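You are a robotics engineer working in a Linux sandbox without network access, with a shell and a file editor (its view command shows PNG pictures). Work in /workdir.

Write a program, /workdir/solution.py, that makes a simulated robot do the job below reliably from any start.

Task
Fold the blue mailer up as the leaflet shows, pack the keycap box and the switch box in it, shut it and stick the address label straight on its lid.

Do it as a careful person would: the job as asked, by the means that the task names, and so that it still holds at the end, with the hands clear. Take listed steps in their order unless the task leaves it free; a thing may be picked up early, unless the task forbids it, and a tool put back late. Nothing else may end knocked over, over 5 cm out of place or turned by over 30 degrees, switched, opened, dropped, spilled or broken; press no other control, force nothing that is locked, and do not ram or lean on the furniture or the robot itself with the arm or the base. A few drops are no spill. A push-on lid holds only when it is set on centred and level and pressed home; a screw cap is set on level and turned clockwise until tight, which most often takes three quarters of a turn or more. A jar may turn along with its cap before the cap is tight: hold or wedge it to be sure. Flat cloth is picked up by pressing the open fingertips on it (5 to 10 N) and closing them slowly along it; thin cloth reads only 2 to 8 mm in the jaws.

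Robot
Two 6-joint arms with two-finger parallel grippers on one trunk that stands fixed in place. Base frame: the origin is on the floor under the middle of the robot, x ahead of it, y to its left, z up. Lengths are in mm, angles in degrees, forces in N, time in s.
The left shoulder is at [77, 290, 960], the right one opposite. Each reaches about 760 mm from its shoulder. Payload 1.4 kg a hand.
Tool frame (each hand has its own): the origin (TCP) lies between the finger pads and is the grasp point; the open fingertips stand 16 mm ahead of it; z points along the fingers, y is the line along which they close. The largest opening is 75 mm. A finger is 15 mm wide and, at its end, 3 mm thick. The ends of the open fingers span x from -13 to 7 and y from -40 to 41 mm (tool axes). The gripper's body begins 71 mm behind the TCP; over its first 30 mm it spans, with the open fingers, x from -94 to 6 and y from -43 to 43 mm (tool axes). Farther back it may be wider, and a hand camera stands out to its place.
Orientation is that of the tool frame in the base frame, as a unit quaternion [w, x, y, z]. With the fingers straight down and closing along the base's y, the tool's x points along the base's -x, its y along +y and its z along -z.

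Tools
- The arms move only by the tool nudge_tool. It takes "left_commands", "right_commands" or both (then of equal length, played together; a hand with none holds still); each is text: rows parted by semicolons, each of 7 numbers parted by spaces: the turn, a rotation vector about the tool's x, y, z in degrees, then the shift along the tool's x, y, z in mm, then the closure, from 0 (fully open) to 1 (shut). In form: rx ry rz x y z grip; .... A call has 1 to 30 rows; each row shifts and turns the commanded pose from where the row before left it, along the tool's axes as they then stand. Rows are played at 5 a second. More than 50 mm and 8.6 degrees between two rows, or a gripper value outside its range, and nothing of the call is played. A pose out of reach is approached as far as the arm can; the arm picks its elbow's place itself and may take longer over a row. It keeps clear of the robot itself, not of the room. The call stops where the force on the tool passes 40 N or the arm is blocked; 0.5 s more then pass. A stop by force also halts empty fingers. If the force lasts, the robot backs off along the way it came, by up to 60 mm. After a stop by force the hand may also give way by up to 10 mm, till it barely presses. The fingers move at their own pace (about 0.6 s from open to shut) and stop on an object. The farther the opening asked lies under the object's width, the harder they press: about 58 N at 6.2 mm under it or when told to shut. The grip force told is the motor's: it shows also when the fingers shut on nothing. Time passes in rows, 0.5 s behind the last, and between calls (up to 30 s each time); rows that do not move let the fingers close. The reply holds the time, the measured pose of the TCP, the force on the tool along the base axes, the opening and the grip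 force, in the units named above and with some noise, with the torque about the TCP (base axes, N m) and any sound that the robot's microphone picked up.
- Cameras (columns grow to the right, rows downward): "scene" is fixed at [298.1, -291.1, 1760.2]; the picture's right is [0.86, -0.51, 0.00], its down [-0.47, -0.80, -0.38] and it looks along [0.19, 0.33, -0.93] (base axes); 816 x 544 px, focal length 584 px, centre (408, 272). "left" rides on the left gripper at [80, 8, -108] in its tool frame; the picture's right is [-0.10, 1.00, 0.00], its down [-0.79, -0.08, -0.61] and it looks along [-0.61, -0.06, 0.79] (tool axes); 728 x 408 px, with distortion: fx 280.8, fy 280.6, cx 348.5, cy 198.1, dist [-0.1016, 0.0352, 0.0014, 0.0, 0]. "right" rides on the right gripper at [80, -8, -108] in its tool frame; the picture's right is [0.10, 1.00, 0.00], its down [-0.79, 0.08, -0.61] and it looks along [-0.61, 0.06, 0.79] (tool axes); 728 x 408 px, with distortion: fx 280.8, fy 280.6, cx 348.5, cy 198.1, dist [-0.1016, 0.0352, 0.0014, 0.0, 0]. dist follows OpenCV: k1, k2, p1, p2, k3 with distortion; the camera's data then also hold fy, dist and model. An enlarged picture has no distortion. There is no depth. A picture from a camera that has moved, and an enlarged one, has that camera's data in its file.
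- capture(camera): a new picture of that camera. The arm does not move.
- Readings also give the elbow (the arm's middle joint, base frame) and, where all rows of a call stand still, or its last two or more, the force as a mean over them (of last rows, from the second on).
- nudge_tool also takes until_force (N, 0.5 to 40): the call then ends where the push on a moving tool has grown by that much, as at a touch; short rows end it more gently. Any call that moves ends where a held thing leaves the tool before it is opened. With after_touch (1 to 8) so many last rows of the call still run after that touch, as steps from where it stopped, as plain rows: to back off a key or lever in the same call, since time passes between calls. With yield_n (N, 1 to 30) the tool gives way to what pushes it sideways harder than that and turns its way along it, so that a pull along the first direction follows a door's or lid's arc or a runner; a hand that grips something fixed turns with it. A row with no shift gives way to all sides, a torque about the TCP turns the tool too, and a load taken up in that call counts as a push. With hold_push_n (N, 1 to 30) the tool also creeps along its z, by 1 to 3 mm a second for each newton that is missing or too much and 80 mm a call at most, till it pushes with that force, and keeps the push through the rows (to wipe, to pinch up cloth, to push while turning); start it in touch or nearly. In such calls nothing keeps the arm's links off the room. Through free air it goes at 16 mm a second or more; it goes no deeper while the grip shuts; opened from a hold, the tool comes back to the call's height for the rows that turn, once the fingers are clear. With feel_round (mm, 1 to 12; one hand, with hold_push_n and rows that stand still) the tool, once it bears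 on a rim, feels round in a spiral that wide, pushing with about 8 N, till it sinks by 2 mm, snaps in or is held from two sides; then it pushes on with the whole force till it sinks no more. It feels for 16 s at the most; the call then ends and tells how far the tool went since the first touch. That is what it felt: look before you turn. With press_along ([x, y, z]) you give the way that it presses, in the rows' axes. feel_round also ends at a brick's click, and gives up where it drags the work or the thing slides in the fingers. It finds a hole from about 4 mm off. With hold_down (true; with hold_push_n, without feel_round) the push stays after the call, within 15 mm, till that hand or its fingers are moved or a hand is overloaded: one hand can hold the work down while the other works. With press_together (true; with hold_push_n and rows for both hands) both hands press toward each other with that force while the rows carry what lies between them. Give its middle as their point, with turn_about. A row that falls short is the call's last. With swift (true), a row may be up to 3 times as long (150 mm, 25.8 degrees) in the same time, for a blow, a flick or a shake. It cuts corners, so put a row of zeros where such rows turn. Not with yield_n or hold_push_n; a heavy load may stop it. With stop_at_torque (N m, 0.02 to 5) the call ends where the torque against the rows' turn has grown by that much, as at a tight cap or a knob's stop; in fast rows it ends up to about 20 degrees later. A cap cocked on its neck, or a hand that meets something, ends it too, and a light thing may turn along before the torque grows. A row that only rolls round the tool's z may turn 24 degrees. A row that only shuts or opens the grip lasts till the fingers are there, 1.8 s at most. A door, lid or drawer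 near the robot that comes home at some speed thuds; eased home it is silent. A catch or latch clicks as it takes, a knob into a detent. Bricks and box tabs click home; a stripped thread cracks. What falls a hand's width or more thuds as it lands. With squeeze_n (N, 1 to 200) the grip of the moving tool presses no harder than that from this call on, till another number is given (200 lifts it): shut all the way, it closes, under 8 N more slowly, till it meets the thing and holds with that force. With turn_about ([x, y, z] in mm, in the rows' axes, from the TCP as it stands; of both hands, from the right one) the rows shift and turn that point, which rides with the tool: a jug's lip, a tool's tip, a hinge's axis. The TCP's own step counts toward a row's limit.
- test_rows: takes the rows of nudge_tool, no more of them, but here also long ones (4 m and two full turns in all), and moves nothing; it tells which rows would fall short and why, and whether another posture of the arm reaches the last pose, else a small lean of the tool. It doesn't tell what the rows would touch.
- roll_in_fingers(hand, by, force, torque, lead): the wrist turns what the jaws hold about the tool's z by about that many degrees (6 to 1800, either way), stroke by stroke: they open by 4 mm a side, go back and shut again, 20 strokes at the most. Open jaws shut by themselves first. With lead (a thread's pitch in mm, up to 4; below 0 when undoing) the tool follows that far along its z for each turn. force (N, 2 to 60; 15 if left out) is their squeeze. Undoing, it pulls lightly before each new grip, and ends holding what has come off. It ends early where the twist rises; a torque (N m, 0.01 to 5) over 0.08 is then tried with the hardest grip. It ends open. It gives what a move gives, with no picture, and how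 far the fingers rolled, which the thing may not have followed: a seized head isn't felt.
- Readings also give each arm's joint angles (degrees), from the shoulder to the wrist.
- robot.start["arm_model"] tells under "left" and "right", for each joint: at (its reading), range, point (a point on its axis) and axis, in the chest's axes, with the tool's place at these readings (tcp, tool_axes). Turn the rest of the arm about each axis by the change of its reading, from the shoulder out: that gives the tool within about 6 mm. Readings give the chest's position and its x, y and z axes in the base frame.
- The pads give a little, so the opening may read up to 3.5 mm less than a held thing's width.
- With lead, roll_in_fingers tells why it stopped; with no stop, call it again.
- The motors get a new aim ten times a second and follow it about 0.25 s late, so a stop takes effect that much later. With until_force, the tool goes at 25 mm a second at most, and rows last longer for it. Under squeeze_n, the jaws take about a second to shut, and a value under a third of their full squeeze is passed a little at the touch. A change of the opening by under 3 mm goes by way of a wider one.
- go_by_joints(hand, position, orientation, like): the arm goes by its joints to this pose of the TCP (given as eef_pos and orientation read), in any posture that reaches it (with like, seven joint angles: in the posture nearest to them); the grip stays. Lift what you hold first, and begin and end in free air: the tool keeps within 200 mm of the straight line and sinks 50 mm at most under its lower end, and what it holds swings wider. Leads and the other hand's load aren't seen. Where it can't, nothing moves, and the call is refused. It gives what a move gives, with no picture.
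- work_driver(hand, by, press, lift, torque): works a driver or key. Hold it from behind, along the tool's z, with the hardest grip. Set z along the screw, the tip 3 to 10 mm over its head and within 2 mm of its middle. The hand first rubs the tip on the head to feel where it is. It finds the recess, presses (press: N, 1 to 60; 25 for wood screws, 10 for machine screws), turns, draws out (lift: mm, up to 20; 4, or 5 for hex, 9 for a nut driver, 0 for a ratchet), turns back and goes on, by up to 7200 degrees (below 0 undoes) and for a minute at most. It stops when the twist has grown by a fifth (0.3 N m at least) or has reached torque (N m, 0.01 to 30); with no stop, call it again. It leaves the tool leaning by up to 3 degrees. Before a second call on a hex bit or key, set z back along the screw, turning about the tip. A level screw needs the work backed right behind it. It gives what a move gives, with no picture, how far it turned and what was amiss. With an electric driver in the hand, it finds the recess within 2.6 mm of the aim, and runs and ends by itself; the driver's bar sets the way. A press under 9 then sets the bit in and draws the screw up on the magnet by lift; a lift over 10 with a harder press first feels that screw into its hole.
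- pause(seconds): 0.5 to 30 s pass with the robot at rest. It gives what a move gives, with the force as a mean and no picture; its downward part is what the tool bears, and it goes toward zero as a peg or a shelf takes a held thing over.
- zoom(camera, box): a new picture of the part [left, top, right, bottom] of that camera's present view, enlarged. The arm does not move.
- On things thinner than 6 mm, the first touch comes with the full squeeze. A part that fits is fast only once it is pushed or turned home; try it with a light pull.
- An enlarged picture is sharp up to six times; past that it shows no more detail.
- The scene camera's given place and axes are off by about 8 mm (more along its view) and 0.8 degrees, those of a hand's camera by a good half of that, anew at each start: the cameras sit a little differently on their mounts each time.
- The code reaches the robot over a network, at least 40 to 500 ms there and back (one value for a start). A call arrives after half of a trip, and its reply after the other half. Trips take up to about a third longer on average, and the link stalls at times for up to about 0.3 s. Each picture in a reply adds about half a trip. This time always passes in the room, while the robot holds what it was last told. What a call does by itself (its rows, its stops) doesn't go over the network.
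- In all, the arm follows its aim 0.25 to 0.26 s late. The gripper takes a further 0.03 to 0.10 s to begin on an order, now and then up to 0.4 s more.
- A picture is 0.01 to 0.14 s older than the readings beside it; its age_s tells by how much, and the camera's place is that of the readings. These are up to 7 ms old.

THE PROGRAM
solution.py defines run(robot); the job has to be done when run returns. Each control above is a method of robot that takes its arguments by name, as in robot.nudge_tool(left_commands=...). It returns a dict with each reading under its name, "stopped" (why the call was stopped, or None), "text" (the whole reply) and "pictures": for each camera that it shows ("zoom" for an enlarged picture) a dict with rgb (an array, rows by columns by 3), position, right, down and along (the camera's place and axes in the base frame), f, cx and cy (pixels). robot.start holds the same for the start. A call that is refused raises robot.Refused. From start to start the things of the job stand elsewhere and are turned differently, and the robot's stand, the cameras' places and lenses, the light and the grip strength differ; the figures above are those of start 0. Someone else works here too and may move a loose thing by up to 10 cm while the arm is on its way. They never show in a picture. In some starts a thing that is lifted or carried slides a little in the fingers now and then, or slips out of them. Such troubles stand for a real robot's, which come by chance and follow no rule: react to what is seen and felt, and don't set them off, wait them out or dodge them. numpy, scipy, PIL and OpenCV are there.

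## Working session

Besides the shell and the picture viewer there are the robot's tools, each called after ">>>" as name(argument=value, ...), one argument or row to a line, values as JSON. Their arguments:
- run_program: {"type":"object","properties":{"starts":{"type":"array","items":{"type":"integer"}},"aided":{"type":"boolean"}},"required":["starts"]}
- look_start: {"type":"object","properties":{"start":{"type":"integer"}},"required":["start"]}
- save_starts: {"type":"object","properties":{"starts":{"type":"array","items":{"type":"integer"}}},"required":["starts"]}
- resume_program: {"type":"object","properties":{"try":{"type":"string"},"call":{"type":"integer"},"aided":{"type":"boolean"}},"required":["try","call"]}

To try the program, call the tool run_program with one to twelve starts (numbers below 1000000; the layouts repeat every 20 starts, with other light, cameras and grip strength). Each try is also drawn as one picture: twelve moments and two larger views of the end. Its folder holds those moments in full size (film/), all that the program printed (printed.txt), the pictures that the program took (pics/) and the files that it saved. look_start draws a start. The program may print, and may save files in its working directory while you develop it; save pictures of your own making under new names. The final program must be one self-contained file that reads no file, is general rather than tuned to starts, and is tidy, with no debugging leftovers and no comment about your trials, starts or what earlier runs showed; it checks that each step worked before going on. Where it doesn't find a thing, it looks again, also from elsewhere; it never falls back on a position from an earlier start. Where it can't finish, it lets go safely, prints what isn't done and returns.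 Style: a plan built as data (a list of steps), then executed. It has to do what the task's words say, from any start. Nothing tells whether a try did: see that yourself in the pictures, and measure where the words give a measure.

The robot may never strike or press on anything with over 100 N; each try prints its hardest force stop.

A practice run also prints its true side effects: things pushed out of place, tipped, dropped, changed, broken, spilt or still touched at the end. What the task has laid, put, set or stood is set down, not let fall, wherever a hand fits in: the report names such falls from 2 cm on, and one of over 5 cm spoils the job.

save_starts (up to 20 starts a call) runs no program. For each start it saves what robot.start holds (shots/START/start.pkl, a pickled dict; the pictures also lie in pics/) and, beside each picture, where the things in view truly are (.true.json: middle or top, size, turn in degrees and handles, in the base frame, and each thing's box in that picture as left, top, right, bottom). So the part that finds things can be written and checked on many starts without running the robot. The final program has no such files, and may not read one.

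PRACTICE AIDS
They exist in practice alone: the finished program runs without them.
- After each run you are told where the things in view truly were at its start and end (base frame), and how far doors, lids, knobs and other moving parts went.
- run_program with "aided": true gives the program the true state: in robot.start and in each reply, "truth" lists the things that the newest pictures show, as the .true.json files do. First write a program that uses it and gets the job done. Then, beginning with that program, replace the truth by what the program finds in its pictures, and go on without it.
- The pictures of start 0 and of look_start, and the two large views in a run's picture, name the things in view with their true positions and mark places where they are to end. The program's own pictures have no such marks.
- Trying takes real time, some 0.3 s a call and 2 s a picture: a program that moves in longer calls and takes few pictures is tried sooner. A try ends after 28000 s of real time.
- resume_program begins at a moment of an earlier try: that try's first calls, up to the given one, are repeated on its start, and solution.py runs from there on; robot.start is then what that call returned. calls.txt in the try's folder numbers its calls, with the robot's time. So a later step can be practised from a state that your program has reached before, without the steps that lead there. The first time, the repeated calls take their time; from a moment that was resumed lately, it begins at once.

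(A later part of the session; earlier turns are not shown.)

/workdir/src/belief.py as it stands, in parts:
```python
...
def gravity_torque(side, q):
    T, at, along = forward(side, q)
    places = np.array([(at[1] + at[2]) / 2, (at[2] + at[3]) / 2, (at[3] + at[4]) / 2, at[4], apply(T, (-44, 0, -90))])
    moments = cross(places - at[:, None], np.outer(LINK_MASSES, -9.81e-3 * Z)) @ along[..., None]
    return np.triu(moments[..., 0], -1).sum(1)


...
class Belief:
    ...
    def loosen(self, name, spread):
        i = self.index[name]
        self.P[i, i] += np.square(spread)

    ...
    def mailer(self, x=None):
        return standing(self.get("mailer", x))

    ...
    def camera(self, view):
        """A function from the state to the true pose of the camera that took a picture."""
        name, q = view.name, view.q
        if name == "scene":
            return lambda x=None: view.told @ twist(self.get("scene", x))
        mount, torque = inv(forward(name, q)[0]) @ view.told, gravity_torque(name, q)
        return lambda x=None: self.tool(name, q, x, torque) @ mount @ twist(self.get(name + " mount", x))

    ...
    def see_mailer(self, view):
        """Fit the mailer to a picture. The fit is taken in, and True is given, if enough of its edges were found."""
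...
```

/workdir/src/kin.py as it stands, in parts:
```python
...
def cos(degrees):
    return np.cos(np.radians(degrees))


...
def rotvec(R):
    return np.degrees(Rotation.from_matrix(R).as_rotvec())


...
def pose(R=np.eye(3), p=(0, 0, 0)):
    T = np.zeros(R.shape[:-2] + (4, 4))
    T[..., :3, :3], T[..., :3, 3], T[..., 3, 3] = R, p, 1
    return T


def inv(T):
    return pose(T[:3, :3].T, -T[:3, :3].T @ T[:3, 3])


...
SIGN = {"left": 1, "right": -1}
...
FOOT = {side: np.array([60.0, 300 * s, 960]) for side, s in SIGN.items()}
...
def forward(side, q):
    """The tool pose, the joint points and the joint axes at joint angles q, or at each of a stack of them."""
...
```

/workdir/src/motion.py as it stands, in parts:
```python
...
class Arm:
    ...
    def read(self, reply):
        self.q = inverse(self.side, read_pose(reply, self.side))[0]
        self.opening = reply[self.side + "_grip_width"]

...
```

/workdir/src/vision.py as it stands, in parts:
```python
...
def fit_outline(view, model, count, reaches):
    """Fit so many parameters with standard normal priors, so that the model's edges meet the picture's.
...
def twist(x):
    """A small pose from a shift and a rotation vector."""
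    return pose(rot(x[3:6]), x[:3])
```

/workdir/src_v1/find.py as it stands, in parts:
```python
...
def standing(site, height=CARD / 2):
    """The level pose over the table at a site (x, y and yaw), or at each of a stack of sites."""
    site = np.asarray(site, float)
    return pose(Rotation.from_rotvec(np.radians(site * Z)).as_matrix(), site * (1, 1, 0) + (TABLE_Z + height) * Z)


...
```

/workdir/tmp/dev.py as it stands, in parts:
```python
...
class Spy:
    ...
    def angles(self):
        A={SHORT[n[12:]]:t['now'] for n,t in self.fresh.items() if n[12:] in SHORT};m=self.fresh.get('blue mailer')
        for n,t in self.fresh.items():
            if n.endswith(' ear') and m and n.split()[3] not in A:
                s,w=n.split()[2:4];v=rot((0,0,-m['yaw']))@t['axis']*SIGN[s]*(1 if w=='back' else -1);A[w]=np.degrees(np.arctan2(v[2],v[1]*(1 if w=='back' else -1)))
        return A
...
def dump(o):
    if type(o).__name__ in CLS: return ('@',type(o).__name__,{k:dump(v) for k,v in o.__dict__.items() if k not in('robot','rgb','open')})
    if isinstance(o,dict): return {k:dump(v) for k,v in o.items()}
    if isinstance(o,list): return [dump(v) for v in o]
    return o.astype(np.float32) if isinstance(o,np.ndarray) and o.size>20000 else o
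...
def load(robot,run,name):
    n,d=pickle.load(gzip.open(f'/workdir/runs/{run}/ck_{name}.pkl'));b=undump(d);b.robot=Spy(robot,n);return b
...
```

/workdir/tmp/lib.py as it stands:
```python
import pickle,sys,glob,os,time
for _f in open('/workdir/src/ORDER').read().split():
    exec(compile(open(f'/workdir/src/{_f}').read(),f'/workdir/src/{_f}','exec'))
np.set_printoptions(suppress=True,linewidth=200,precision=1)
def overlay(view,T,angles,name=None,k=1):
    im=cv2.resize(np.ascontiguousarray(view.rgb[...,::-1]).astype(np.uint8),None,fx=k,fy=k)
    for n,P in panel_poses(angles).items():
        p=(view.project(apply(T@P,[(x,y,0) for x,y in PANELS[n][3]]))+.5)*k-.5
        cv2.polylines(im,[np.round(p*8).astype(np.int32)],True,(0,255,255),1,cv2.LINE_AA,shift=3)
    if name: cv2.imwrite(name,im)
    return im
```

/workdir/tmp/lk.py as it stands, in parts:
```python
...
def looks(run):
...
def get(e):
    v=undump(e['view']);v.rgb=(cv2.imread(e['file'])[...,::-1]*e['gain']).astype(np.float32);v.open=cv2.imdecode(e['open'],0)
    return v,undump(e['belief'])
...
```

```bash
cd /workdir && cat > tmp/m1.py <<'E'
import sys;args=sys.argv[1:];sys.argv=['x']
exec(open('/workdir/tmp/lk.py').read())
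for run in args:
  E=looks(run);D=[]
  for k,e in E.items():
    v,B=get(e);m=e['truth'].get('blue mailer')
    if v.name=='scene' or not v.dist.any() or not m or m['tilt']>0: continue
    B.loosen(v.name+' mount',(5,5,5,1,1,1));B.loosen(v.name+' base',(3,3,3,1,1,1))
    if not B.see_mailer(v) or B.fits.mean()<.7: continue
    T=inv(B.camera(v)())@B.mailer();A=B.angles();S=np.array([30,30,30,8,8,8.])
    u,cov,f=fit_outline(v,lambda u:(T@twist(u*S),A),6,[5,3,2])
    if f.mean()<.7 or f.sum()<60: continue
    D.append(dict(k=k,side=v.name,q=v.q,mount=inv(forward(v.name,v.q)[0])@v.told,T=T@twist(u*S),cov=cov*np.outer(S,S),site=(*m['centre'][:2],m['yaw'])))
  pickle.dump(D,open(f'/workdir/tmp/meas_{run}.pkl','wb'));print(run,len(D),end='; ')
E
(python3 tmp/m1.py 98_1 98_12 98_0 98_4 98_5 &  python3 tmp/m1.py 98_6 98_7 98_8 98_13 98_10; wait)
cat > tmp/m2.py <<'E'
exec(open('/workdir/tmp/lib.py').read())
from scipy.optimize import minimize
np.set_printoptions(precision=2,suppress=True,linewidth=200)
sets=[]
for f in glob.glob('/workdir/tmp/meas_*.pkl'):
  for side in SIGN:
    D=[d for d in pickle.load(open(f,'rb')) if d['side']==side]
    if len(D)<5: continue
    def res(d,x):
        foot=pose(p=FOOT[side]);C=foot@twist(x[6:12])@inv(foot)@forward(side,d['q']+x[:6])[0]@d['mount']@twist(x[12:18])
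        M=inv(d['T'])@inv(C)@standing(np.add(d['site'],x[18:21]));return np.r_[M[:3,3],rotvec(M[:3,:3])]
    x0=np.zeros(21)
    for it in range(2):
        r=np.array([res(d,x0) for d in D]);J=np.array([[(res(d,x0+.01*e)-ri)/.01 for e in np.eye(21)] for d,ri in zip(D,r)]).transpose(0,2,1)
        y=(J@x0-r);w=np.array([1,1,1,3,3,3.]);x0[:6]=np.linalg.lstsq((J[...,:6]*w[:,None]).reshape(-1,6),(y*w).ravel(),rcond=None)[0]
    sets.append(dict(y=y.ravel(),J=J,tau=np.array([gravity_torque(side,d['q']) for d in D]),q=np.array([d['q'] for d in D]),cov=[d['cov'] for d in D],same=np.array([[a['site']==b['site'] for a in D] for b in D])))
import scipy.linalg as sl
def kern(s,j,K): 
    a=s['J'][:,:,j].ravel();return np.outer(a,a)*np.kron(K,np.ones((6,6)))
def parts(s):
    n=len(s['q']);one=np.ones((n,n));P={}
    P['off']=sum(kern(s,j,one) for j in range(6));P['bt']=sum(kern(s,j,one) for j in(6,7,8));P['br']=sum(kern(s,j,one) for j in(9,10));P['mt']=sum(kern(s,j,one) for j in(12,13,14));P['mr']=sum(kern(s,j,one) for j in(15,16,17))
    for j in range(6):
        t=s['tau'][:,j];o=lambda v:np.outer(v,v)
        if j: P[f'sag{j}']=kern(s,j,o(t));P[f'play{j}']=kern(s,j,o(np.tanh(t/.05)))
        P[f'w{j}']=kern(s,j,np.eye(n));q=np.radians(s['q'][:,j]);P[f'ecc{j}']=kern(s,j,np.cos(q[:,None]-q));P[f'ecc2{j}']=kern(s,j,np.cos(2*(q[:,None]-q)))
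    P['pic']=sl.block_diag(*s['cov']);P['pt']=np.diag([1,1,1,0,0,0]*n);P['pr']=np.diag([0,0,0,1,1,1]*n)
    s['P']=P;s['fix']=sum(kern(s,j,s['same']*.09) for j in(18,19,20))
for s in sets: parts(s)
def fit(pre):
    names=[k for k in sets[0]['P'] if k.rstrip('012345') in pre or k in pre]
    def nll(l):
        v=np.exp(2*l);f=0;g=0
        for s in sets:
            K=s['fix']+sum(a*s['P'][k] for a,k in zip(v,names));c=sl.cho_factor(K);Ki=sl.cho_solve(c,np.eye(len(K)));a=Ki@s['y'];f+=.5*a@s['y']+np.log(np.diag(c[0])).sum();W=Ki-np.outer(a,a);g=g+v*np.array([(W*s['P'][k]).sum() for k in names])
        return f,g
    r=minimize(nll,np.full(len(names),-.7),jac=True,method='L-BFGS-B',bounds=[(-5,3)]*len(names),options=dict(maxiter=60));print(round(r.fun),' '.join(f'{k}={np.exp(l):.2f}' for k,l in zip(names,r.x)))
b=['off','bt','br','mt','mr','sag','pic','pt','pr'];print(sum(len(s['q']) for s in sets))
fit(b);fit(b+['w']);fit(b+['play']);fit(b+['play','w','ecc'])
E
OMP_NUM_THREADS=2 python3 tmp/m2.py
```

```text
98_1 20; 98_12 25; 98_0 29; 98_4 21; 98_5 29; 98_6 33; 98_7 28; 98_8 16; 98_13 17; 98_10 31; 249
353 off=1.56 bt=6.95 br=0.61 mt=2.73 mr=0.29 sag1=0.04 sag2=0.11 sag3=0.40 sag4=0.51 sag5=0.50 pic=1.49 pt=0.82 pr=0.13
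320 off=1.56 bt=6.84 br=0.61 mt=2.69 mr=0.30 w0=0.11 sag1=0.05 w1=0.05 sag2=0.09 w2=0.01 sag3=0.46 w3=0.09 sag4=0.50 w4=0.01 sag5=0.50 w5=0.02 pic=1.58 pt=0.53 pr=0.09
347 off=1.57 bt=6.98 br=0.62 mt=2.80 mr=0.29 sag1=0.05 play1=0.03 sag2=0.10 play2=0.03 sag3=0.36 play3=0.09 sag4=0.19 play4=0.12 sag5=0.50 play5=0.50 pic=1.49 pt=0.80 pr=0.13
296 off=1.57 bt=6.87 br=0.63 mt=2.69 mr=0.29 w0=0.09 ecc0=0.02 ecc20=0.15 sag1=0.01 play1=0.05 w1=0.05 ecc1=0.21 ecc21=0.02 sag2=0.06 play2=0.07 w2=0.01 ecc2=0.19 ecc22=0.01 sag3=0.42 play3=0.12 w3=0.07 ecc3=0.01 ecc23=0.01 sag4=0.32 play4=0.11 w4=0.01 ecc4=0.02 ecc24=0.01 sag5=0.50 play5=0.50 w5=0.01 ecc5=0.10 ecc25=0.01 pic=1.61 pt=0.51 pr=0.07
```

```bash
cd /workdir && wc -l src/*.py && cat src/job.py
```

```text
  125 src/belief.py
  269 src/bench.py
  134 src/find.py
  423 src/job.py
  119 src/kin.py
   87 src/model.py
  205 src/motion.py
  150 src/room.py
  207 src/strokes.py
  190 src/vision.py
 1909 total


# ---------------------------------------------------------------- the steps

WALL_ANGLES = np.arange(0, 100, 2.0)


def box_block(name, top):
    size = BOXES[name][0]
    return Block(top @ pose(p=(0, 0, -size[2] / 2)), size)


def feeder_block(label):
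    return Block(label @ pose(p=(0, LABEL_TO_FEEDER, -FEEDER[2] / 2)), FEEDER)


def while_held(side, aims, hold):
    """The work of making a stroke while the other hand has a hold."""
    return [(side, aims, hold.aim), (hold.side, hold.way, None)]


class Job(Bench):
    """The steps of the job. Each raises Trouble unless it has seen, heard or felt that it worked."""

    def recover(self):
        """Get ready to try a step again."""
        self.belief.loosen("mailer", (10, 10, 4))
        if "clutter" in self.things and not self.locate():
            raise Trouble("the mailer can't be made out")

    def find_blank(self):
        for side in SIGN:
            self.reset(side, self.parking[side])
        view = self.picture("scene")
        T, _ = find_mailer(view, self.camera(view), standing(WORKSPACE), {}, 320, np.arange(-180, 180, 4))
        self.belief.expect("mailer", site_of(T), (8, 8, 3))
        if not self.look("scene"):
            raise Trouble("the flat mailer isn't in sight")
        self.survey(view)

    def survey(self, view=None):
        """Find what else stands on the table."""
        view = view or self.picture("scene")
        camera, known = self.camera(view), [apply(self.belief.mailer(), EDGES[name][0]) for name in PANELS]
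        for name, (size, _) in BOXES.items():
            top, match = find_box(view, camera, standing(WORKSPACE, size[2]), name, 450)
            if match > 0.6:
                self.things[name] = box_block(name, top)
                known.append(apply(top, cuboid(size)))
        label, match = find_label(view, camera, standing(WORKSPACE, FEEDER[2]), 420, np.arange(-180, 180, 6), True)
        if match > 0.72:
            self.things.update(feeder=feeder_block(label), label=Block(label, (*LABEL, 10)))
            known += [apply(label, cuboid(FEEDER) + (0, LABEL_TO_FEEDER, 0)), apply(label, rectangle(*LABEL))]
        self.things["clutter"] = Clutter(view, camera, known)

    def calibrate(self, side):
        """Look at the blank from several sides, to learn where the hand truly is."""
        stances = itertools.product((-60, -15, 30, 75, 120), (-28, 0, 30), (-8, 15, 42))
        poses = np.array([self.belief.mailer() @ hand(side, (0, 60, 0), stance).back(100).T for stance in stances])
        joints, room = inverse(side, poses)[0], self.margin(side, [Aim(np.eye(4), JAWS)], poses)
        novelty = np.where(room > 12, 1000 + room, -1)
        looks, fingertips = 0, False
        for _ in range(10):
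            i = novelty.argmax()
            novelty = np.minimum(novelty, np.linalg.norm((joints - joints[i]) * (1, 1, 1, 1, 1.5, 0.4), axis=1))
            self.reach(side, [Aim(np.eye(4), JAWS)], poses[i])
            looks += self.look(side)
            low = Aim(pose(p=(30, 0, 50)), JAWS)
            if looks > 1 and not fingertips and self.margin(side, [low], poses[i]) > 8:
                self.stroke(side, [low], 150)
                fingertips = self.see_fingertips(side)
            if looks > 4 and fingertips:
                return self.park(side)
        raise Trouble(f"the {side} hand's camera didn't see enough")

    def wall_hold(self, side):
        return wall_hold(side, self.angle("front"))

    def lid_hold(self, side):
        return lid_hold(side, self.angle("back"), self.angle("lid"))

    def handles(self):
        """The holds by which the mailer can be moved as it now is."""
        kinds = [self.wall_hold] * int(self.angle("front") > 70) + [self.lid_hold] * int(self.angle("back") > 70) or [floor_hold]
        if self.angle("lid") > 75:
            kinds = [top_hold]
        return [kind(side) for kind in kinds for side in SIGN]

    def choose(self, work, *choices, dragged=None):
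        """The arguments, one of each choice, with which some work has the best site; earlier ones count for more."""
        dragged = self.handles()[0].force > 0 if dragged is None else dragged
        best, chosen = -40.0, None
        for arguments in itertools.product(*choices):
            site = self.site_for(work(*arguments), dragged, best + 1)
            if site:
                best, chosen = site.score, arguments
        if chosen is None:
            raise NoRoom
        return chosen

    def bring(self, work, hold=None):
        """Move the mailer to where there is room for some work, and take a hold on it there."""
        work = work + ([(hold.side, hold.way, None)] if hold else [])
        now, handles = self.belief.mailer(), self.handles()
        site = self.site_for(work, handles[0].force > 0)
        if not site or site.room < -3:
            raise NoRoom
        carries = hold and any(np.allclose(hold.aim.T, handle.aim.T) for handle in handles) and self.margin(hold.side, hold.way, now) > 3
        if not carries and not np.allclose(site.place, site_of(now)):
            handle = max(handles, key=lambda handle: min(self.margin(handle.side, handle.way, np.array([now, standing(site.place)])).min(), 16))
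            self.take_hold(handle)
            self.carry(handle.side, work + [(handle.side, handle.way, None)])
            self.leave(handle.side)
        if hold:
            self.take_hold(hold)
        if carries:
            self.carry(hold.side, work)

    def bend_flap(self, flap, enough, tilts):
        """Nip a flap between its edge and its crease and lever it up, a little higher each time."""
        def work(tilt, x, side):
            return [(side, nip_landing(side, flap, x)[::3] + [nip(side, flap, x, tilt)], None)]

        nips = 0
        while self.angle(flap) < enough:
            if nips > 11:
                raise Trouble("the flap doesn't stay up")
            if not nips or self.site_for(work(tilt, x, side), stay=True).room < -3:
                tilt, x, side = self.choose(work, tilts, (25, -25), SIGN)
                self.bring(work(tilt, x, side))
                self.approach(side, nip_landing(side, flap, x))
            landing = nip_landing(side, flap, x)
            self.reach(side, landing)
            self.exits[side] = [(0, 0, 0), (0, 0, 55)]
            self.stroke(side, landing, 150)
            self.pinch(side, nip_levering(side, flap, x, tilt), 12)
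            self.stroke(side, [nip(side, flap, x, tilt, JAWS).but(6 * Z), nip(side, flap, x, tilt / 2, JAWS).but(30 * Z), landing[0]], 200)
            self.exits[side] = []
            self.belief.loosen(flap, 10)
            self.inspect(side, {flap: WALL_ANGLES})
            nips += 1

    def raise_front(self):
        """Push the front wall in as far as it goes, so that it springs back to upright."""
        def work(stance, lean, side):
            return while_held(side, front_push(side, lean, now)[::2], braced_hold(OTHER[side], stance))

        now = self.angle("front")
        stance, lean, side = self.choose(work, ((15, 48, 5), (0, 36, -5)), (16, 28), SIGN)
        way = front_push(side, lean, now)
        self.bring(work(stance, lean, side), braced_hold(OTHER[side], stance))
        self.approach(side, way)
        self.belief.expect("front", 82, 6)
        self.stroke(side, way, 50)
        self.wait(6)
        self.stroke(side, [way[-5].but(-4 * Y), way[-5].but((0, -20, 45))], 300)
        self.leave(OTHER[side])
        self.confirm(side, ["front"], 75, "the front wall leans out")

    def lead_lid(self, first, last, seconds):
        """Lead the lid by its tuck flap along a part of its arc, keep it there and come back with it."""
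        def work(stance, lean, side):
            return while_held(side, lid_arc(side, lean)[last:first:-2], flap_hold(OTHER[side], stance))

        def gripping(side):
            return [(side, tuck_hold(side, self.belief.angles()).way, None)]

        side = next((side for side, arm in self.arms.items() if self.exits[side] and not arm.aim.force.any()), None)
        if not side:
            side, = self.choose(gripping, SIGN)
            self.bring([], tuck_hold(side, self.belief.angles()))
            self.belief.expect("tuck", 90 - self.angle("back") / 2, 5)
        stance, lean, _ = self.choose(work, ((0, 32, 22), (0, 32, -5)), (3, 18), [side], dragged=False)
        arc = lid_arc(side, lean)
        self.carry(side, work(stance, lean, side))
        self.take_hold(flap_hold(OTHER[side], stance))
        self.stroke(side, arc[first:last + 1], 100)
        self.wait(seconds)
        self.stroke(side, [aim.but() for aim in arc[last - 1:last // 2:-1]], 150)
        return side

    def lift_lid(self):
        """Bend the back wall till the lid stays clear of the table."""
        side = self.lead_lid(0, 7, 2)
        for crease, angle, spread in (("back", 58, 5), ("lid", 3, 4), ("tuck", 47, 5)):
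            self.belief.expect(crease, angle, spread)
        self.park(OTHER[side])

    def raise_back(self):
        """Lead the lid over to the front as far as it goes, so that the back wall springs back to upright."""
        side = self.lead_lid(4, 11, 9)
        self.exits[side] = [(0, 0, 0), (0, -22, 55)]
        self.leave(side)
        for crease, angle, spread in (("back", 80, 5), ("lid", 1, 3), ("tuck", 22, 8)):
            self.belief.expect(crease, angle, spread)
        self.leave(OTHER[side])
        self.peer(side, apply(self.belief.mailer(), (0, 0, 70)))
        self.confirm(side, ["back"], 74, "the back wall leans out")

    def fold_ears(self, side):
        """Sweep the ears of one side in, while the other hand holds the front wall upright."""
        other = OTHER[side]
        held = wall_grip(other, 88).but(force=(0, 0, -4))
        sweeps = {"front": ear_sweep(side, "front", 88), "back": ear_sweep(side, "back", self.angle("back"))}
        self.bring([(side, sweeps["front"] + sweeps["back"], held)], self.wall_hold(other))
        self.stroke(other, [held])
        front = self.angle("front")
        self.belief.expect("front", 88, 2)
        for wall, sweep in sweeps.items():
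            ear = f"{side} {wall} ear"
            if self.angle(ear) < 82:
                self.approach(side, sweep)
                self.stroke(side, sweep)
                self.wait(4)
                self.stroke(side, [aim.but() for aim in sweep[-2:3:-1]] + [sweep[4].but(mirrored(side, (30, 0, 50)))], 150)
                self.belief.expect(ear, 90, 8)
                self.belief.loosen("mailer", (2, 2, 1.5))
                self.belief.loosen("back", 2)
        self.leave(other)
        self.belief.expect("front", front, 2)
        self.confirm(other, [f"{side} {wall} ear" for wall in sweeps], 80, "an ear sprang back")

    def fold_side(self, side):
        """Tip the mailer by its lid, get under a side's flap, roll it over the ears and push it home."""
        other = OTHER[side]
        held, upright = lid_grip(other, self.angle("back") - 3), lid_grip(other, 89, 11).but(force=(0, 0, -0.5))
        tipped, under, roll = held.placed(side_lifted(side)), under_flap(side), flap_roll(side)
        self.bring([(side, under + roll[::2] + [side_grip(side, 9)], upright), (other, [held, tipped, upright], None)], self.lid_hold(other))
        self.approach(side, under)
        self.stroke(other, [tipped])
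        self.stroke(side, under)
        self.stroke(other, [held])
        self.stroke(side, roll[:3])
        self.stroke(other, [upright])
        clicks = self.clicks
        self.stroke(side, roll[3:], 60)
        self.exits[side] = [(0, 0, 4), (0, -25, 70)]
        self.pinch(side, [side_grip(side, 21)] * 6, 60)
        self.pinch(side, [side_grip(side, 21)] * 2, 7)
        self.stroke(side, [side_grip(side, height, 0, force) for height, force in ((15, 3), (10, 8), (9, 13), (9, 13), (9, 13))], 40)
        for crease, angle, spread in ((side + " outer", 90, 2), (side + " top", 81, 3), (side + " inner", 99, 3), ("back", 90, 3),
                                      (side + " front ear", 90, 0.1), (side + " back ear", 90, 0.1), ("lid", 0, 3)):
            self.belief.expect(crease, angle, spread)
        self.leave(side)
        self.stroke(other, [lid_grip(other, 88)])
        self.leave(other)
        self.inspect(side)
        if self.clicks == clicks:
            raise Trouble("the side's tab didn't click home")

    def sight_box(self, name):
        """Search the table for a box: with the scene camera, and then with the hands."""
        size = BOXES[name][0]
        self.unshade(apply(standing(WORKSPACE), np.mgrid[-350:351:50, -250:251:50, 0:1].reshape(3, -1).T), 0.05)
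        view = self.picture("scene")
        top, match = find_box(view, self.camera(view), standing(WORKSPACE, size[2]), name, 450)
        for side, x, y in [(side, x, y * SIGN[side]) for side in SIGN for x, y in ((550, 220), (300, 220), (450, 0))]:
            if match < 0.6 and self.peer(side, (x, y, TABLE_Z), 200):
                view = self.picture(side)
                top, match = find_box(view, self.camera(view), standing((x, y, -90), size[2]), name, 250)
        if match < 0.6:
            raise Trouble(f"the {name} isn't in sight")
        self.things[name] = box_block(name, top)

    def box_grips(self, name, leans):
        """The ways to grip a box: the room that each has, the hand, the box's frame and the lean."""
        frames = [standing(site_of(self.things[name].T) + (0, 0, turn)) for turn in (0, 180)]
        return [(self.margin(side, [box_grip(side, lean, 70).but((0, 0, z)) for z in (0, 45)], frame, ignore=name), side, frame, lean)
                for side in SIGN for frame in frames for lean in leans]

    def pick_box(self, name, side, frame, lean):
        size, aim, arm = BOXES[name][0], box_grip(side, lean, 70), self.arms[side]
        self.reach(side, [aim.but((0, 0, 45))], frame)
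        view = self.picture(side)
        top, match = find_box(view, self.camera(view), standing(site_of(frame), size[2]), name, 130)
        if match < 0.6:
            raise Trouble(f"the {name} is gone")
        self.things[name], arm.frame = box_block(name, top), standing(site_of(top))
        if np.abs(wrap(site_of(top) - site_of(frame))).max() > 20:
            raise Trouble(f"the {name} has moved")
        self.stroke(side, [aim.but((0, 0, 30)), aim], 100)
        self.settle(side)
        self.exits[side] = [(0, 0, 0), (0, 0, 45)]
        if abs(self.pinch(side, [aim.but(opening=0)] * 6, 14) - size[0]) > 4:
            self.stroke(side, [aim], 200)
            raise Trouble(f"the {name} isn't between the jaws")
        self.exits[side] = []
        arm.load = Block(inv(arm.aim.T) @ self.things.pop(name).T, size).balls()
        self.stroke(side, [aim.but((0, 0, 35), 0)])

    def put_box(self, name, side, way):
        width, arm = BOXES[name][0][0], self.arms[side]
        if arm.opening < width - 5:
            raise Trouble(f"the {name} slipped out")
        self.stroke(side, way)
        arm.load = NO_LOAD
        self.stroke(side, [way[-1].but(), way[-1].but(opening=width + 9), way[0].but(opening=width + 9)], 150)

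    def pack(self, name, half):
        """Lay a box in one half of the mailer."""
        size = BOXES[name][0]
        self.sight_box(name)
        room, side, frame, lean = max(self.box_grips(name, (27, 33, 39, 44)), key=lambda grip: min(grip[0], 15) + 3 * (grip[1] == half) - abs(grip[3] - 33) / 6)
        if room < 5:
            raise Trouble(f"the {name} can't be gripped")
        way = [aim.but(mirrored(side, (-52 * (side != half), 0, 0)), force=aim.force) for aim in box_lowering(side, lean)]
        if self.margin(side, way, self.belief.mailer()) < 8:
            self.bring([(side, way, None)])
        self.pick_box(name, side, frame, lean)
        self.approach(side, way)
        self.put_box(name, side, way)
        self.inspect(side)
        view = self.picture(side)
        top, match = find_box(view, self.camera(view), self.belief.mailer() @ pose(p=(0, 0, size[2] + CARD / 2)), name, 40)
        corners = apply(inv(self.belief.mailer()) @ top, cuboid(size))
        if match < 0.5 or (np.abs(corners[:, :2]) > (77, 54)).any():
            raise Trouble(f"the {name} doesn't lie in the mailer")

    def fold_wing(self, side):
        """Sweep a wing round with one finger and pinch it to the lid."""
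        sweep, shut = wing_sweep(side), wing_grip(side, 8).but(opening=0)
        self.approach(side, sweep)
        self.stroke(side, sweep, 70)
        self.exits[side] = [(0, -9, 0), mirrored(side, (50, -9, 15))]
        self.pinch(side, [sweep[-1].toward(shut, share) for share in (0.2, 0.4, 0.6, 0.8, 1, 1, 1)], 20)
        self.belief.expect(side + " wing", 170, 5)

    def shut(self, side):
        """Fold the wings and the tuck flap in, and lead the lid down with the flap bent till it is inside the front wall."""
        other = OTHER[side]
        held, leaning = lid_grip(side, 90), wing_grip(other, 8, 20).but(opening=0)
        sweep, closing = tuck_sweep(side, 20) + [over_tuck(side, 20, 113)], lid_closing(side)
        self.bring([(other, wing_sweep(other) + [leaning], held), (side, wing_sweep(side) + sweep, leaning), (side, closing, None)], self.lid_hold(side))
        self.fold_wing(other)
        self.fold_wing(side)
        self.wait(2)
        self.leave(side)
        self.belief.expect(side + " wing", 97, 5)
        self.stroke(other, [leaning])
        self.belief.expect("lid", 18, 3)
        self.belief.loosen("mailer", (4, 4, 2))
        self.look("scene")
        self.reach(side, sweep)
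        self.stroke(side, sweep, 70)
        self.exits[side] = [(0, 0, 0), (0, 0, 60)]
        self.leave(other)
        self.belief.expect(other + " wing", 100, 5)
        self.belief.expect("tuck", 113, 5)
        self.park(other)
        self.stroke(side, closing, 60)
        self.wait(5)
        self.leave(side)
        for crease, angle, spread in (("lid", 90, 6), ("tuck", 88, 0.1), ("left wing", 95, 0.1), ("right wing", 95, 0.1)):
            self.belief.expect(crease, angle, spread)
        self.belief.loosen("mailer", (12, 12, 4))
        self.unshade(self.card())
        self.look("scene")
        if self.angle("lid") + self.angle("back") < 176:
            raise Trouble("the lid isn't shut")

    def label_laying(self, side, stance, length):
        """The hanging label's far end touches the lid first; then the jaws swing down about it."""
        slope = 95 + stance[1]
        way = [label_grip(side, stance, LABEL[1] / 2 - length * cos(a), LID_TOP + 1 + length * sin(a)) for a in np.linspace(slope, 13, 4)]
        return [aim.but((*LABEL_PLACE, 0)) for aim in [way[0].but((0, 0, 25))] + way]

    def stick_label(self):
        """Scoop the label's free end off the feeder, lay it on the lid, and pin it there while the jaws let go."""
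        label = self.things["label"].T
        options = [(side, tilt, lean) for side in SIGN for tilt in (-58, -52) for lean in (-10, 0, 10, 20, 30, 40)]

        def room(option):
            side, tilt, lean = option
            return min(self.margin(side, label_scoop(side, (90, tilt, lean))[:1], label, ignore="label"), 14) - abs(lean - 10) / 8 - (tilt + 58) / 3

        side, tilt, lean = max(options, key=room)
        other, stance = OTHER[side], (90, tilt, lean)
        laying, pin = self.label_laying(side, (90, -50, lean), 70), label_hold(other)
        presses = [top_hold(other, LABEL_PLACE[0], LABEL_PLACE[1] + y, 34, 6) for y in (26, 0, -26)]
        self.bring([(side, laying + [laying[-1].but((0, -40, 0))], None), (other, pin.way, laying[-1]), (other, [press.aim for press in presses], None)])
        scoop = label_scoop(side, stance)
        self.reach(side, [scoop[0].but((0, 0, 50))], label)
        view = self.picture(side)
        label, match = find_label(view, self.camera(view), label, 20, np.arange(-12, 13, 4))
        if match < 0.6:
            raise Trouble("the label isn't on the feeder")
        self.arms[side].frame = label
        self.stroke(side, scoop[:2], 60)
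        self.settle(side)
        self.stroke(side, scoop[2:], 40)
        self.pinch(side, [label_grip(side, stance, -25, z, opening) for z, opening in ((4, 20), (6, 14), (7, 9), (8, 4), (9, 0), (9, 0), (9, 0))], 20)
        self.stroke(side, [label_grip(side, stance, -20, 35), label_grip(side, stance, -25, 70)], 40)
        self.things.pop("label")
        self.reach(side, laying)
        self.stroke(side, laying, 40)
        self.exits[side] = [(0, 0, 0), (0, -9, -5), (0, -31, 0), (0, -40, 35)]
        self.take_hold(pin)
        self.stroke(side, [laying[-1].but(opening=10)], 40)
        self.park(side)
        for press in presses:
            self.take_hold(press)
        self.park(other)


PLAN = [
    ("find the mailer", Job.find_blank, ()),
    ("calibrate the left arm", Job.calibrate, ("left",)),
    ("calibrate the right arm", Job.calibrate, ("right",)),
    ("survey the table", Job.survey, ()),
    ("bend the front wall's edge up", Job.bend_flap, ("front", 11, (22, 18))),
    ("raise the front wall", Job.raise_front, ()),
    ("stand the tuck flap up", Job.bend_flap, ("tuck", 48, (40, 30))),
    ("lift the lid", Job.lift_lid, ()),
    ("raise the back wall", Job.raise_back, ()),
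    ("fold the left ears in", Job.fold_ears, ("left",)),
    ("fold the right ears in", Job.fold_ears, ("right",)),
    ("fold the left side", Job.fold_side, ("left",)),
    ("fold the right side", Job.fold_side, ("right",)),
    ("pack the keycap box", Job.pack, ("keycap box", "left")),
    ("pack the switch box", Job.pack, ("switch box", "right")),
    ("shut the lid", Job.shut, ("left",)),
    ("stick the label on", Job.stick_label, ()),
]
```

```bash
cd /workdir && cat src/bench.py
```

```text
# ---------------------------------------------------------------- working at the table

Site = collections.namedtuple("Site", "place room score")
USUAL_SITE = np.array([380.0, 70, -90])
SITE_GRID = np.mgrid[-120:136:15, -180:181:15, -45:46:7.5].reshape(3, -1).T


def parking(side, eye):
    """The tool's pose, out of the way, at which an arm hides least of the table from an eye."""
    spots = np.mgrid[200:701:25, -330:371:25, 750:751].reshape(3, -1).T
    weights = np.exp(-((spots[:, :2] - (400, 40)) ** 2).sum(1) / 250 ** 2)
    postures = [np.array([-swing, 0, 92, 78, 90, 0.0]) for swing in range(20, 91, 10)]
    hidden = [weights @ shaded(eye, spots, shading_balls(side, q, JAWS)) / weights.sum() - q[0] / 5000 for q in postures]
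    return forward(side, postures[np.argmin(hidden)])[0]


class Bench(Body):
    """The robot at its table: it looks at the mailer, and moves in a thing's frame, clear of what stands there."""

    def __init__(self, robot):
        super().__init__(robot)
        self.things = {}
        self.exits = {side: [] for side in SIGN}
        self.parking = {side: parking(side, self.lenses["scene"].told[:3, 3]) for side in SIGN}

    def angle(self, crease):
        return self.belief.get(crease)[0]

    def card(self):
        return apply(self.belief.mailer(), card_points(self.belief.angles()))

    def blocks(self):
        return list(self.things.values()) + panel_blocks(self.belief.mailer(), self.belief.angles())

    # Planning

    def posture(self, side, aim, frame):
        """The room to an arm's limits at an aim, its balls, and its balls as the motors are told it."""
        q, room = inverse(side, inv(self.belief.base(side)) @ frame @ aim.T)
        read = q - self.belief.bend(side, USUAL_TORQUE)
        led = read + yielding(side, q, frame[..., :3, :3] @ aim.force)
        return np.minimum(room, range_room(read)), arm_balls(side, q, aim.opening), arm_balls(side, led, aim.opening)

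    def margin(self, side, aims, frame, partner=None, ignore=None):
        """How much room (mm or degrees) a stroke has to the arm's limits, the things and the other hand's aim.

        frame may be a stack of frames.
        """
        blocks = [thing for name, thing in self.things.items() if name != ignore]
        gaps = []
        for aim in aims:
            room, balls, led = self.posture(side, aim, frame)
            gaps += [room - 3, clearance(balls, TRUNK + blocks) - 5, clearance(led, TRUNK) - 15]
            if partner:
                _, others, others_led = self.posture(OTHER[side], partner, frame)
                gaps += [arm_gap(led, others) - 20, arm_gap(led, others_led) - 4]
        return np.min(gaps, 0)

    def best_site(self, now, gaps, dragged, best, enough=16.0):
        """The site at which the least of some gaps (functions of sites) is widest, that gap and a score; near sites count for more."""
        sites = np.r_[[now], USUAL_SITE + SITE_GRID + wrap(now - USUAL_SITE, 7.5) * Z]
        costs = sum(np.linalg.norm((sites - site) * (1, 1, 3), axis=1) / 50 for site in (now, USUAL_SITE))
        costs += dragged * 10 * np.abs(sites - now)[:, 2]
        costs[0] -= 3
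        choice = None
        for batch in np.split(np.argsort(costs), [1, 50, 250, 1000, 3000]):
            least = np.full(len(batch), enough)
            for gap in gaps:
                hopeful = least - costs[batch] > best
                batch, least = batch[hopeful], least[hopeful]
                if len(batch):
                    least = np.minimum(least, gap(sites[batch]))
            if (least - costs[batch] > best).any():
                i = np.argmax(least - costs[batch])
                best, choice = least[i] - costs[batch[i]], (sites[batch[i]], least[i])
        return choice and Site(*choice, best)

    def site_for(self, work, dragged=False, best=-40.0, stay=False):
        """The best site of the mailer for some strokes, and its score. Each is given as a hand, its aims and the other hand's aim.

        A mailer that is dragged under the fingertips hardly turns.
        """
        now, card = self.belief.get("mailer"), card_points(self.belief.angles())

        def free(sites):
            gap = np.min([thing.distance(apply(standing(sites, 8), card)).min(-1) for thing in self.things.values()], 0)
            return np.minimum(gap, 4 * gap)

        def room(side, aim, partner):
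            return lambda sites: self.margin(side, [aim], standing(sites), partner)

        slack = 18 - min(free(now), 10)
        gaps = [room(side, aim, None) for side, aims, _ in work for aim in aims[::-1]]
        gaps += [free, lambda sites: self.things["clutter"].support(apply(standing(sites), rectangle(160, 100))).min(-1) + 20]
        gaps += [lambda sites, share=share: free(now + share * (sites - now)) + slack for share in (0.2, 0.4, 0.6, 0.8)]
        gaps += [room(side, aim, partner) for side, aims, partner in work if partner for aim in aims]
        return Site(now, min(gap(now[None])[0] for gap in gaps), 0) if stay else self.best_site(now, gaps, dragged, best)

    # Moving

    def reach(self, side, aims, frame=None):
        """Take a hand to the first aim of a stroke; the other hand makes room if it is free."""
        self.leave(side)
        arm, other = self.arms[side], OTHER[side]
        arm.frame = self.belief.mailer() if frame is None else frame
        aims = [aim.placed(arm.frame) for aim in aims]
        if not self.exits[other] and clearance(np.array([self.balls(side, aim) for aim in aims]), [], self.balls(other)).min() < 30:
            self.park(other)
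        self.travel(side, aims[0], self.blocks())

    def approach(self, side, aims):
        """Reach a stroke's first aim and see from there where the mailer is."""
        self.reach(side, aims)
        self.look(side)
        self.arms[side].frame = self.belief.mailer()

    def stroke(self, side, aims, speed=80.0):
        self.move(side, [aim.placed(self.arms[side].frame) for aim in aims], speed)

    def pinch(self, side, aims, force):
        """Play one row for each aim, with jaws that squeeze this hard; gives their opening."""
        aims = [aim.placed(self.arms[side].frame) for aim in aims]
        self.play(side, [(aim, self.belief.joints(side, aim.T)) for aim in aims], squeeze_n=force)
        return self.arms[side].opening

    def take_hold(self, hold):
        side, aim = hold.side, hold.aim
        self.approach(side, hold.way)
        self.exits[side] = [(0, 0, 0), hold.outside]
        if hold.force:
            self.stroke(side, [hold.way[0], aim.but(8 * Z), aim.but(1.5 * Z), aim.but(1.5 * Z, force=-hold.force * Z), aim.but(1.5 * Z, force=hold.way[1].force)], 110)
            return
        self.stroke(side, hold.way, 100)
        self.settle(side)
        if not 1 < self.pinch(side, [aim.but(opening=opening) for opening in (24, 11, 0, 0, 0)], 50) < 6:
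            raise Trouble(f"the {side} hand didn't get hold of the card")

    def leave(self, side):
        """Let go of the card, if a hand holds it."""
        arm, shifts, self.exits[side] = self.arms[side], self.exits[side], []
        if shifts:
            opening = 34.0 if arm.aim.opening < arm.opening - 0.7 else arm.aim.opening
            self.move(side, [arm.aim.but(arm.frame[:3, :3] @ shift, opening) for shift in shifts], 150)

    def withdraw(self, side):
        """Let go, and draw a hand out from among the card, wherever a stroke has left it."""
        self.leave(side)
        aim = self.arms[side].aim
        ways = [aim.but()] + [aim.back(back).but(up * Z) for back, up in ((40, 10), (70, 10), (40, 50), (0, 80))]
        ways = [way for way in ways if inverse(side, way.T)[1] > 0 and clearance(self.balls(side, way), TRUNK, self.balls(OTHER[side])) > 0]
        if ways:
            self.move(side, [max(ways, key=lambda way: min(clearance(self.balls(side, way), self.blocks()), 10))], 120)

    def park(self, side):
        self.leave(side)
        if np.linalg.norm(self.arms[side].aim.T[:3, 3] - self.parking[side][:3, 3]) > 40:
            self.travel(side, Aim(self.parking[side], self.arms[side].aim.opening), self.blocks())

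    def carry(self, side, work):
        """Take the mailer to a site for some work, with the hand that grips it or presses on it."""
        arm = self.arms[side]
        for count in range(4):
            now, start = self.belief.get("mailer"), arm.aim
            if count and self.site_for(work, stay=True).room > 6:
                return
            site = self.site_for(work + [(side, [start.placed(inv(self.belief.mailer()))], None)], start.force.any())
            if not site or site.room < -3:
                raise NoRoom
            if np.allclose(site.place, now):
                return
            moves = [standing(now + share * (site.place - now)) @ inv(standing(now)) for share in (0, 0.5, 1)]
            pull = 0.55 * start.force[2] * unit((start.T - moves[-1] @ start.T)[:3, 3])
            self.move(side, [Aim(D @ start.T, start.opening, start.force + pull) for D in moves] + [start.placed(moves[-1])], 90)
            arm.frame = moves[-1] @ arm.frame
            doubt = 0.15 * (site.place - now) * start.force.any()
            self.belief.x[self.belief.index["mailer"]] = site.place - doubt
            self.belief.loosen("mailer", (8, 8, 4) + np.abs(doubt))
            if not self.look("scene") and not self.search_near(80):
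                raise Trouble("the mailer didn't come along")

    # Looking

    def look(self, name, scans=None):
        """Bring the belief up to date from one picture; scans names creases and the angles they may have.

        Gives whether the mailer and those creases were seen.
        """
        belief = self.belief
        view = self.picture(name, self.card() if name == "scene" else None, 30)
        before = {side: belief.tool(side, arm.wanted) for side, arm in self.arms.items()}
        seen = belief.see_mailer(view)
        for crease, candidates in (scans or {}).items() if seen else ():
            angle = scan_crease(view, inv(self.camera(view)) @ belief.mailer(), belief.angles(), crease, candidates)
            if angle is None:
                seen = False
            elif abs(angle - self.angle(crease)) > 4:
                belief.expect(crease, angle, 2)
        for side, arm in self.arms.items():
            change = belief.tool(side, arm.wanted) @ inv(before[side])
            arm.aim, arm.frame = arm.aim.placed(change), change @ arm.frame
        return seen

    def peer(self, side, point, distance=110.0, skip=0):
        """Take a hand to where its camera has a good view of a point; False if it can't."""
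        frame = pose(standing(WORKSPACE)[:3, :3], point)
        aims = [hand(side, (0, 0, 0), (azimuth, 0, lean), JAWS).back(distance) for lean in (5, 25, 45) for azimuth in (0, 45, 90)]
        aims = [aim for aim in aims if self.margin(side, [aim], frame) > 10 and clearance(self.balls(side, aim.placed(frame)), self.blocks()) > 15]
        if len(aims) > skip:
            self.reach(side, [aims[skip]], frame)
        return len(aims) > skip

    def unshade(self, points, share=0.2):
        """Park the free arms that hide more than a share of some points from the scene camera."""
        for side, arm in self.arms.items():
            if not self.exits[side] and shaded(self.lenses["scene"].told[:3, 3], points, shading_balls(side, arm.q, arm.opening)).mean() > share:
                self.park(side)

    def inspect(self, side, scans=None):
        """Look at the mailer with one camera after another, till it and the creases in scans are seen."""
        self.belief.loosen("mailer", (4, 4, 2))
        if self.look(side, scans):
            return
        self.belief.loosen("mailer", (10, 10, 4))
        self.unshade(self.card())
        if self.look("scene", scans):
            return
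        self.locate()
        for side in (side, OTHER[side]):
            if self.peer(side, apply(self.belief.mailer(), (0, 0, 50))) and self.look(side, scans):
                return
        raise Trouble("the mailer can't be made out")

    def confirm(self, side, creases, least, complaint):
        """See that creases are folded at least so far; if they don't seem to be, a second look from elsewhere decides."""
        scans = {crease: np.arange(0, least + 45, 2.0) for crease in creases}
        for again in (False, True):
            if again:
                self.peer(side, apply(self.belief.mailer(), (0, 0, 50)))
                for crease in creases:
                    self.belief.loosen(crease, 5)
            self.inspect(side, scans)
            if min(map(self.angle, creases)) >= least:
                return
        raise Trouble(complaint)

    def locate(self):
        """Search for the mailer with both arms out of the way."""
        for side in SIGN:
            self.withdraw(side)
        for side in SIGN:
            self.park(side)
        return self.search_near(130)

    def search_near(self, span):
        """Search the scene camera's picture for the mailer, round its last place."""
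        belief = self.belief
        view = self.picture("scene", self.card(), span + 20)
        T = belief.mailer()
        for crease in ("back", "lid", "left outer", "right outer"):
            now = self.angle(crease)
            options = {angle: find_mailer(view, self.camera(view), T, {**belief.angles(), crease: angle}, span, np.arange(-40, 41, 4))
                       for angle in (np.arange(0, 91, 15) if belief.spread(crease) > 5 else [now])}
            angle = max(options, key=lambda angle: options[angle][1])
            T = options[angle][0]
            belief.expect(crease, angle, min(belief.spread(crease)[0], 6))
        belief.expect("mailer", site_of(T), (8, 8, 3))
        return self.look("scene")
```

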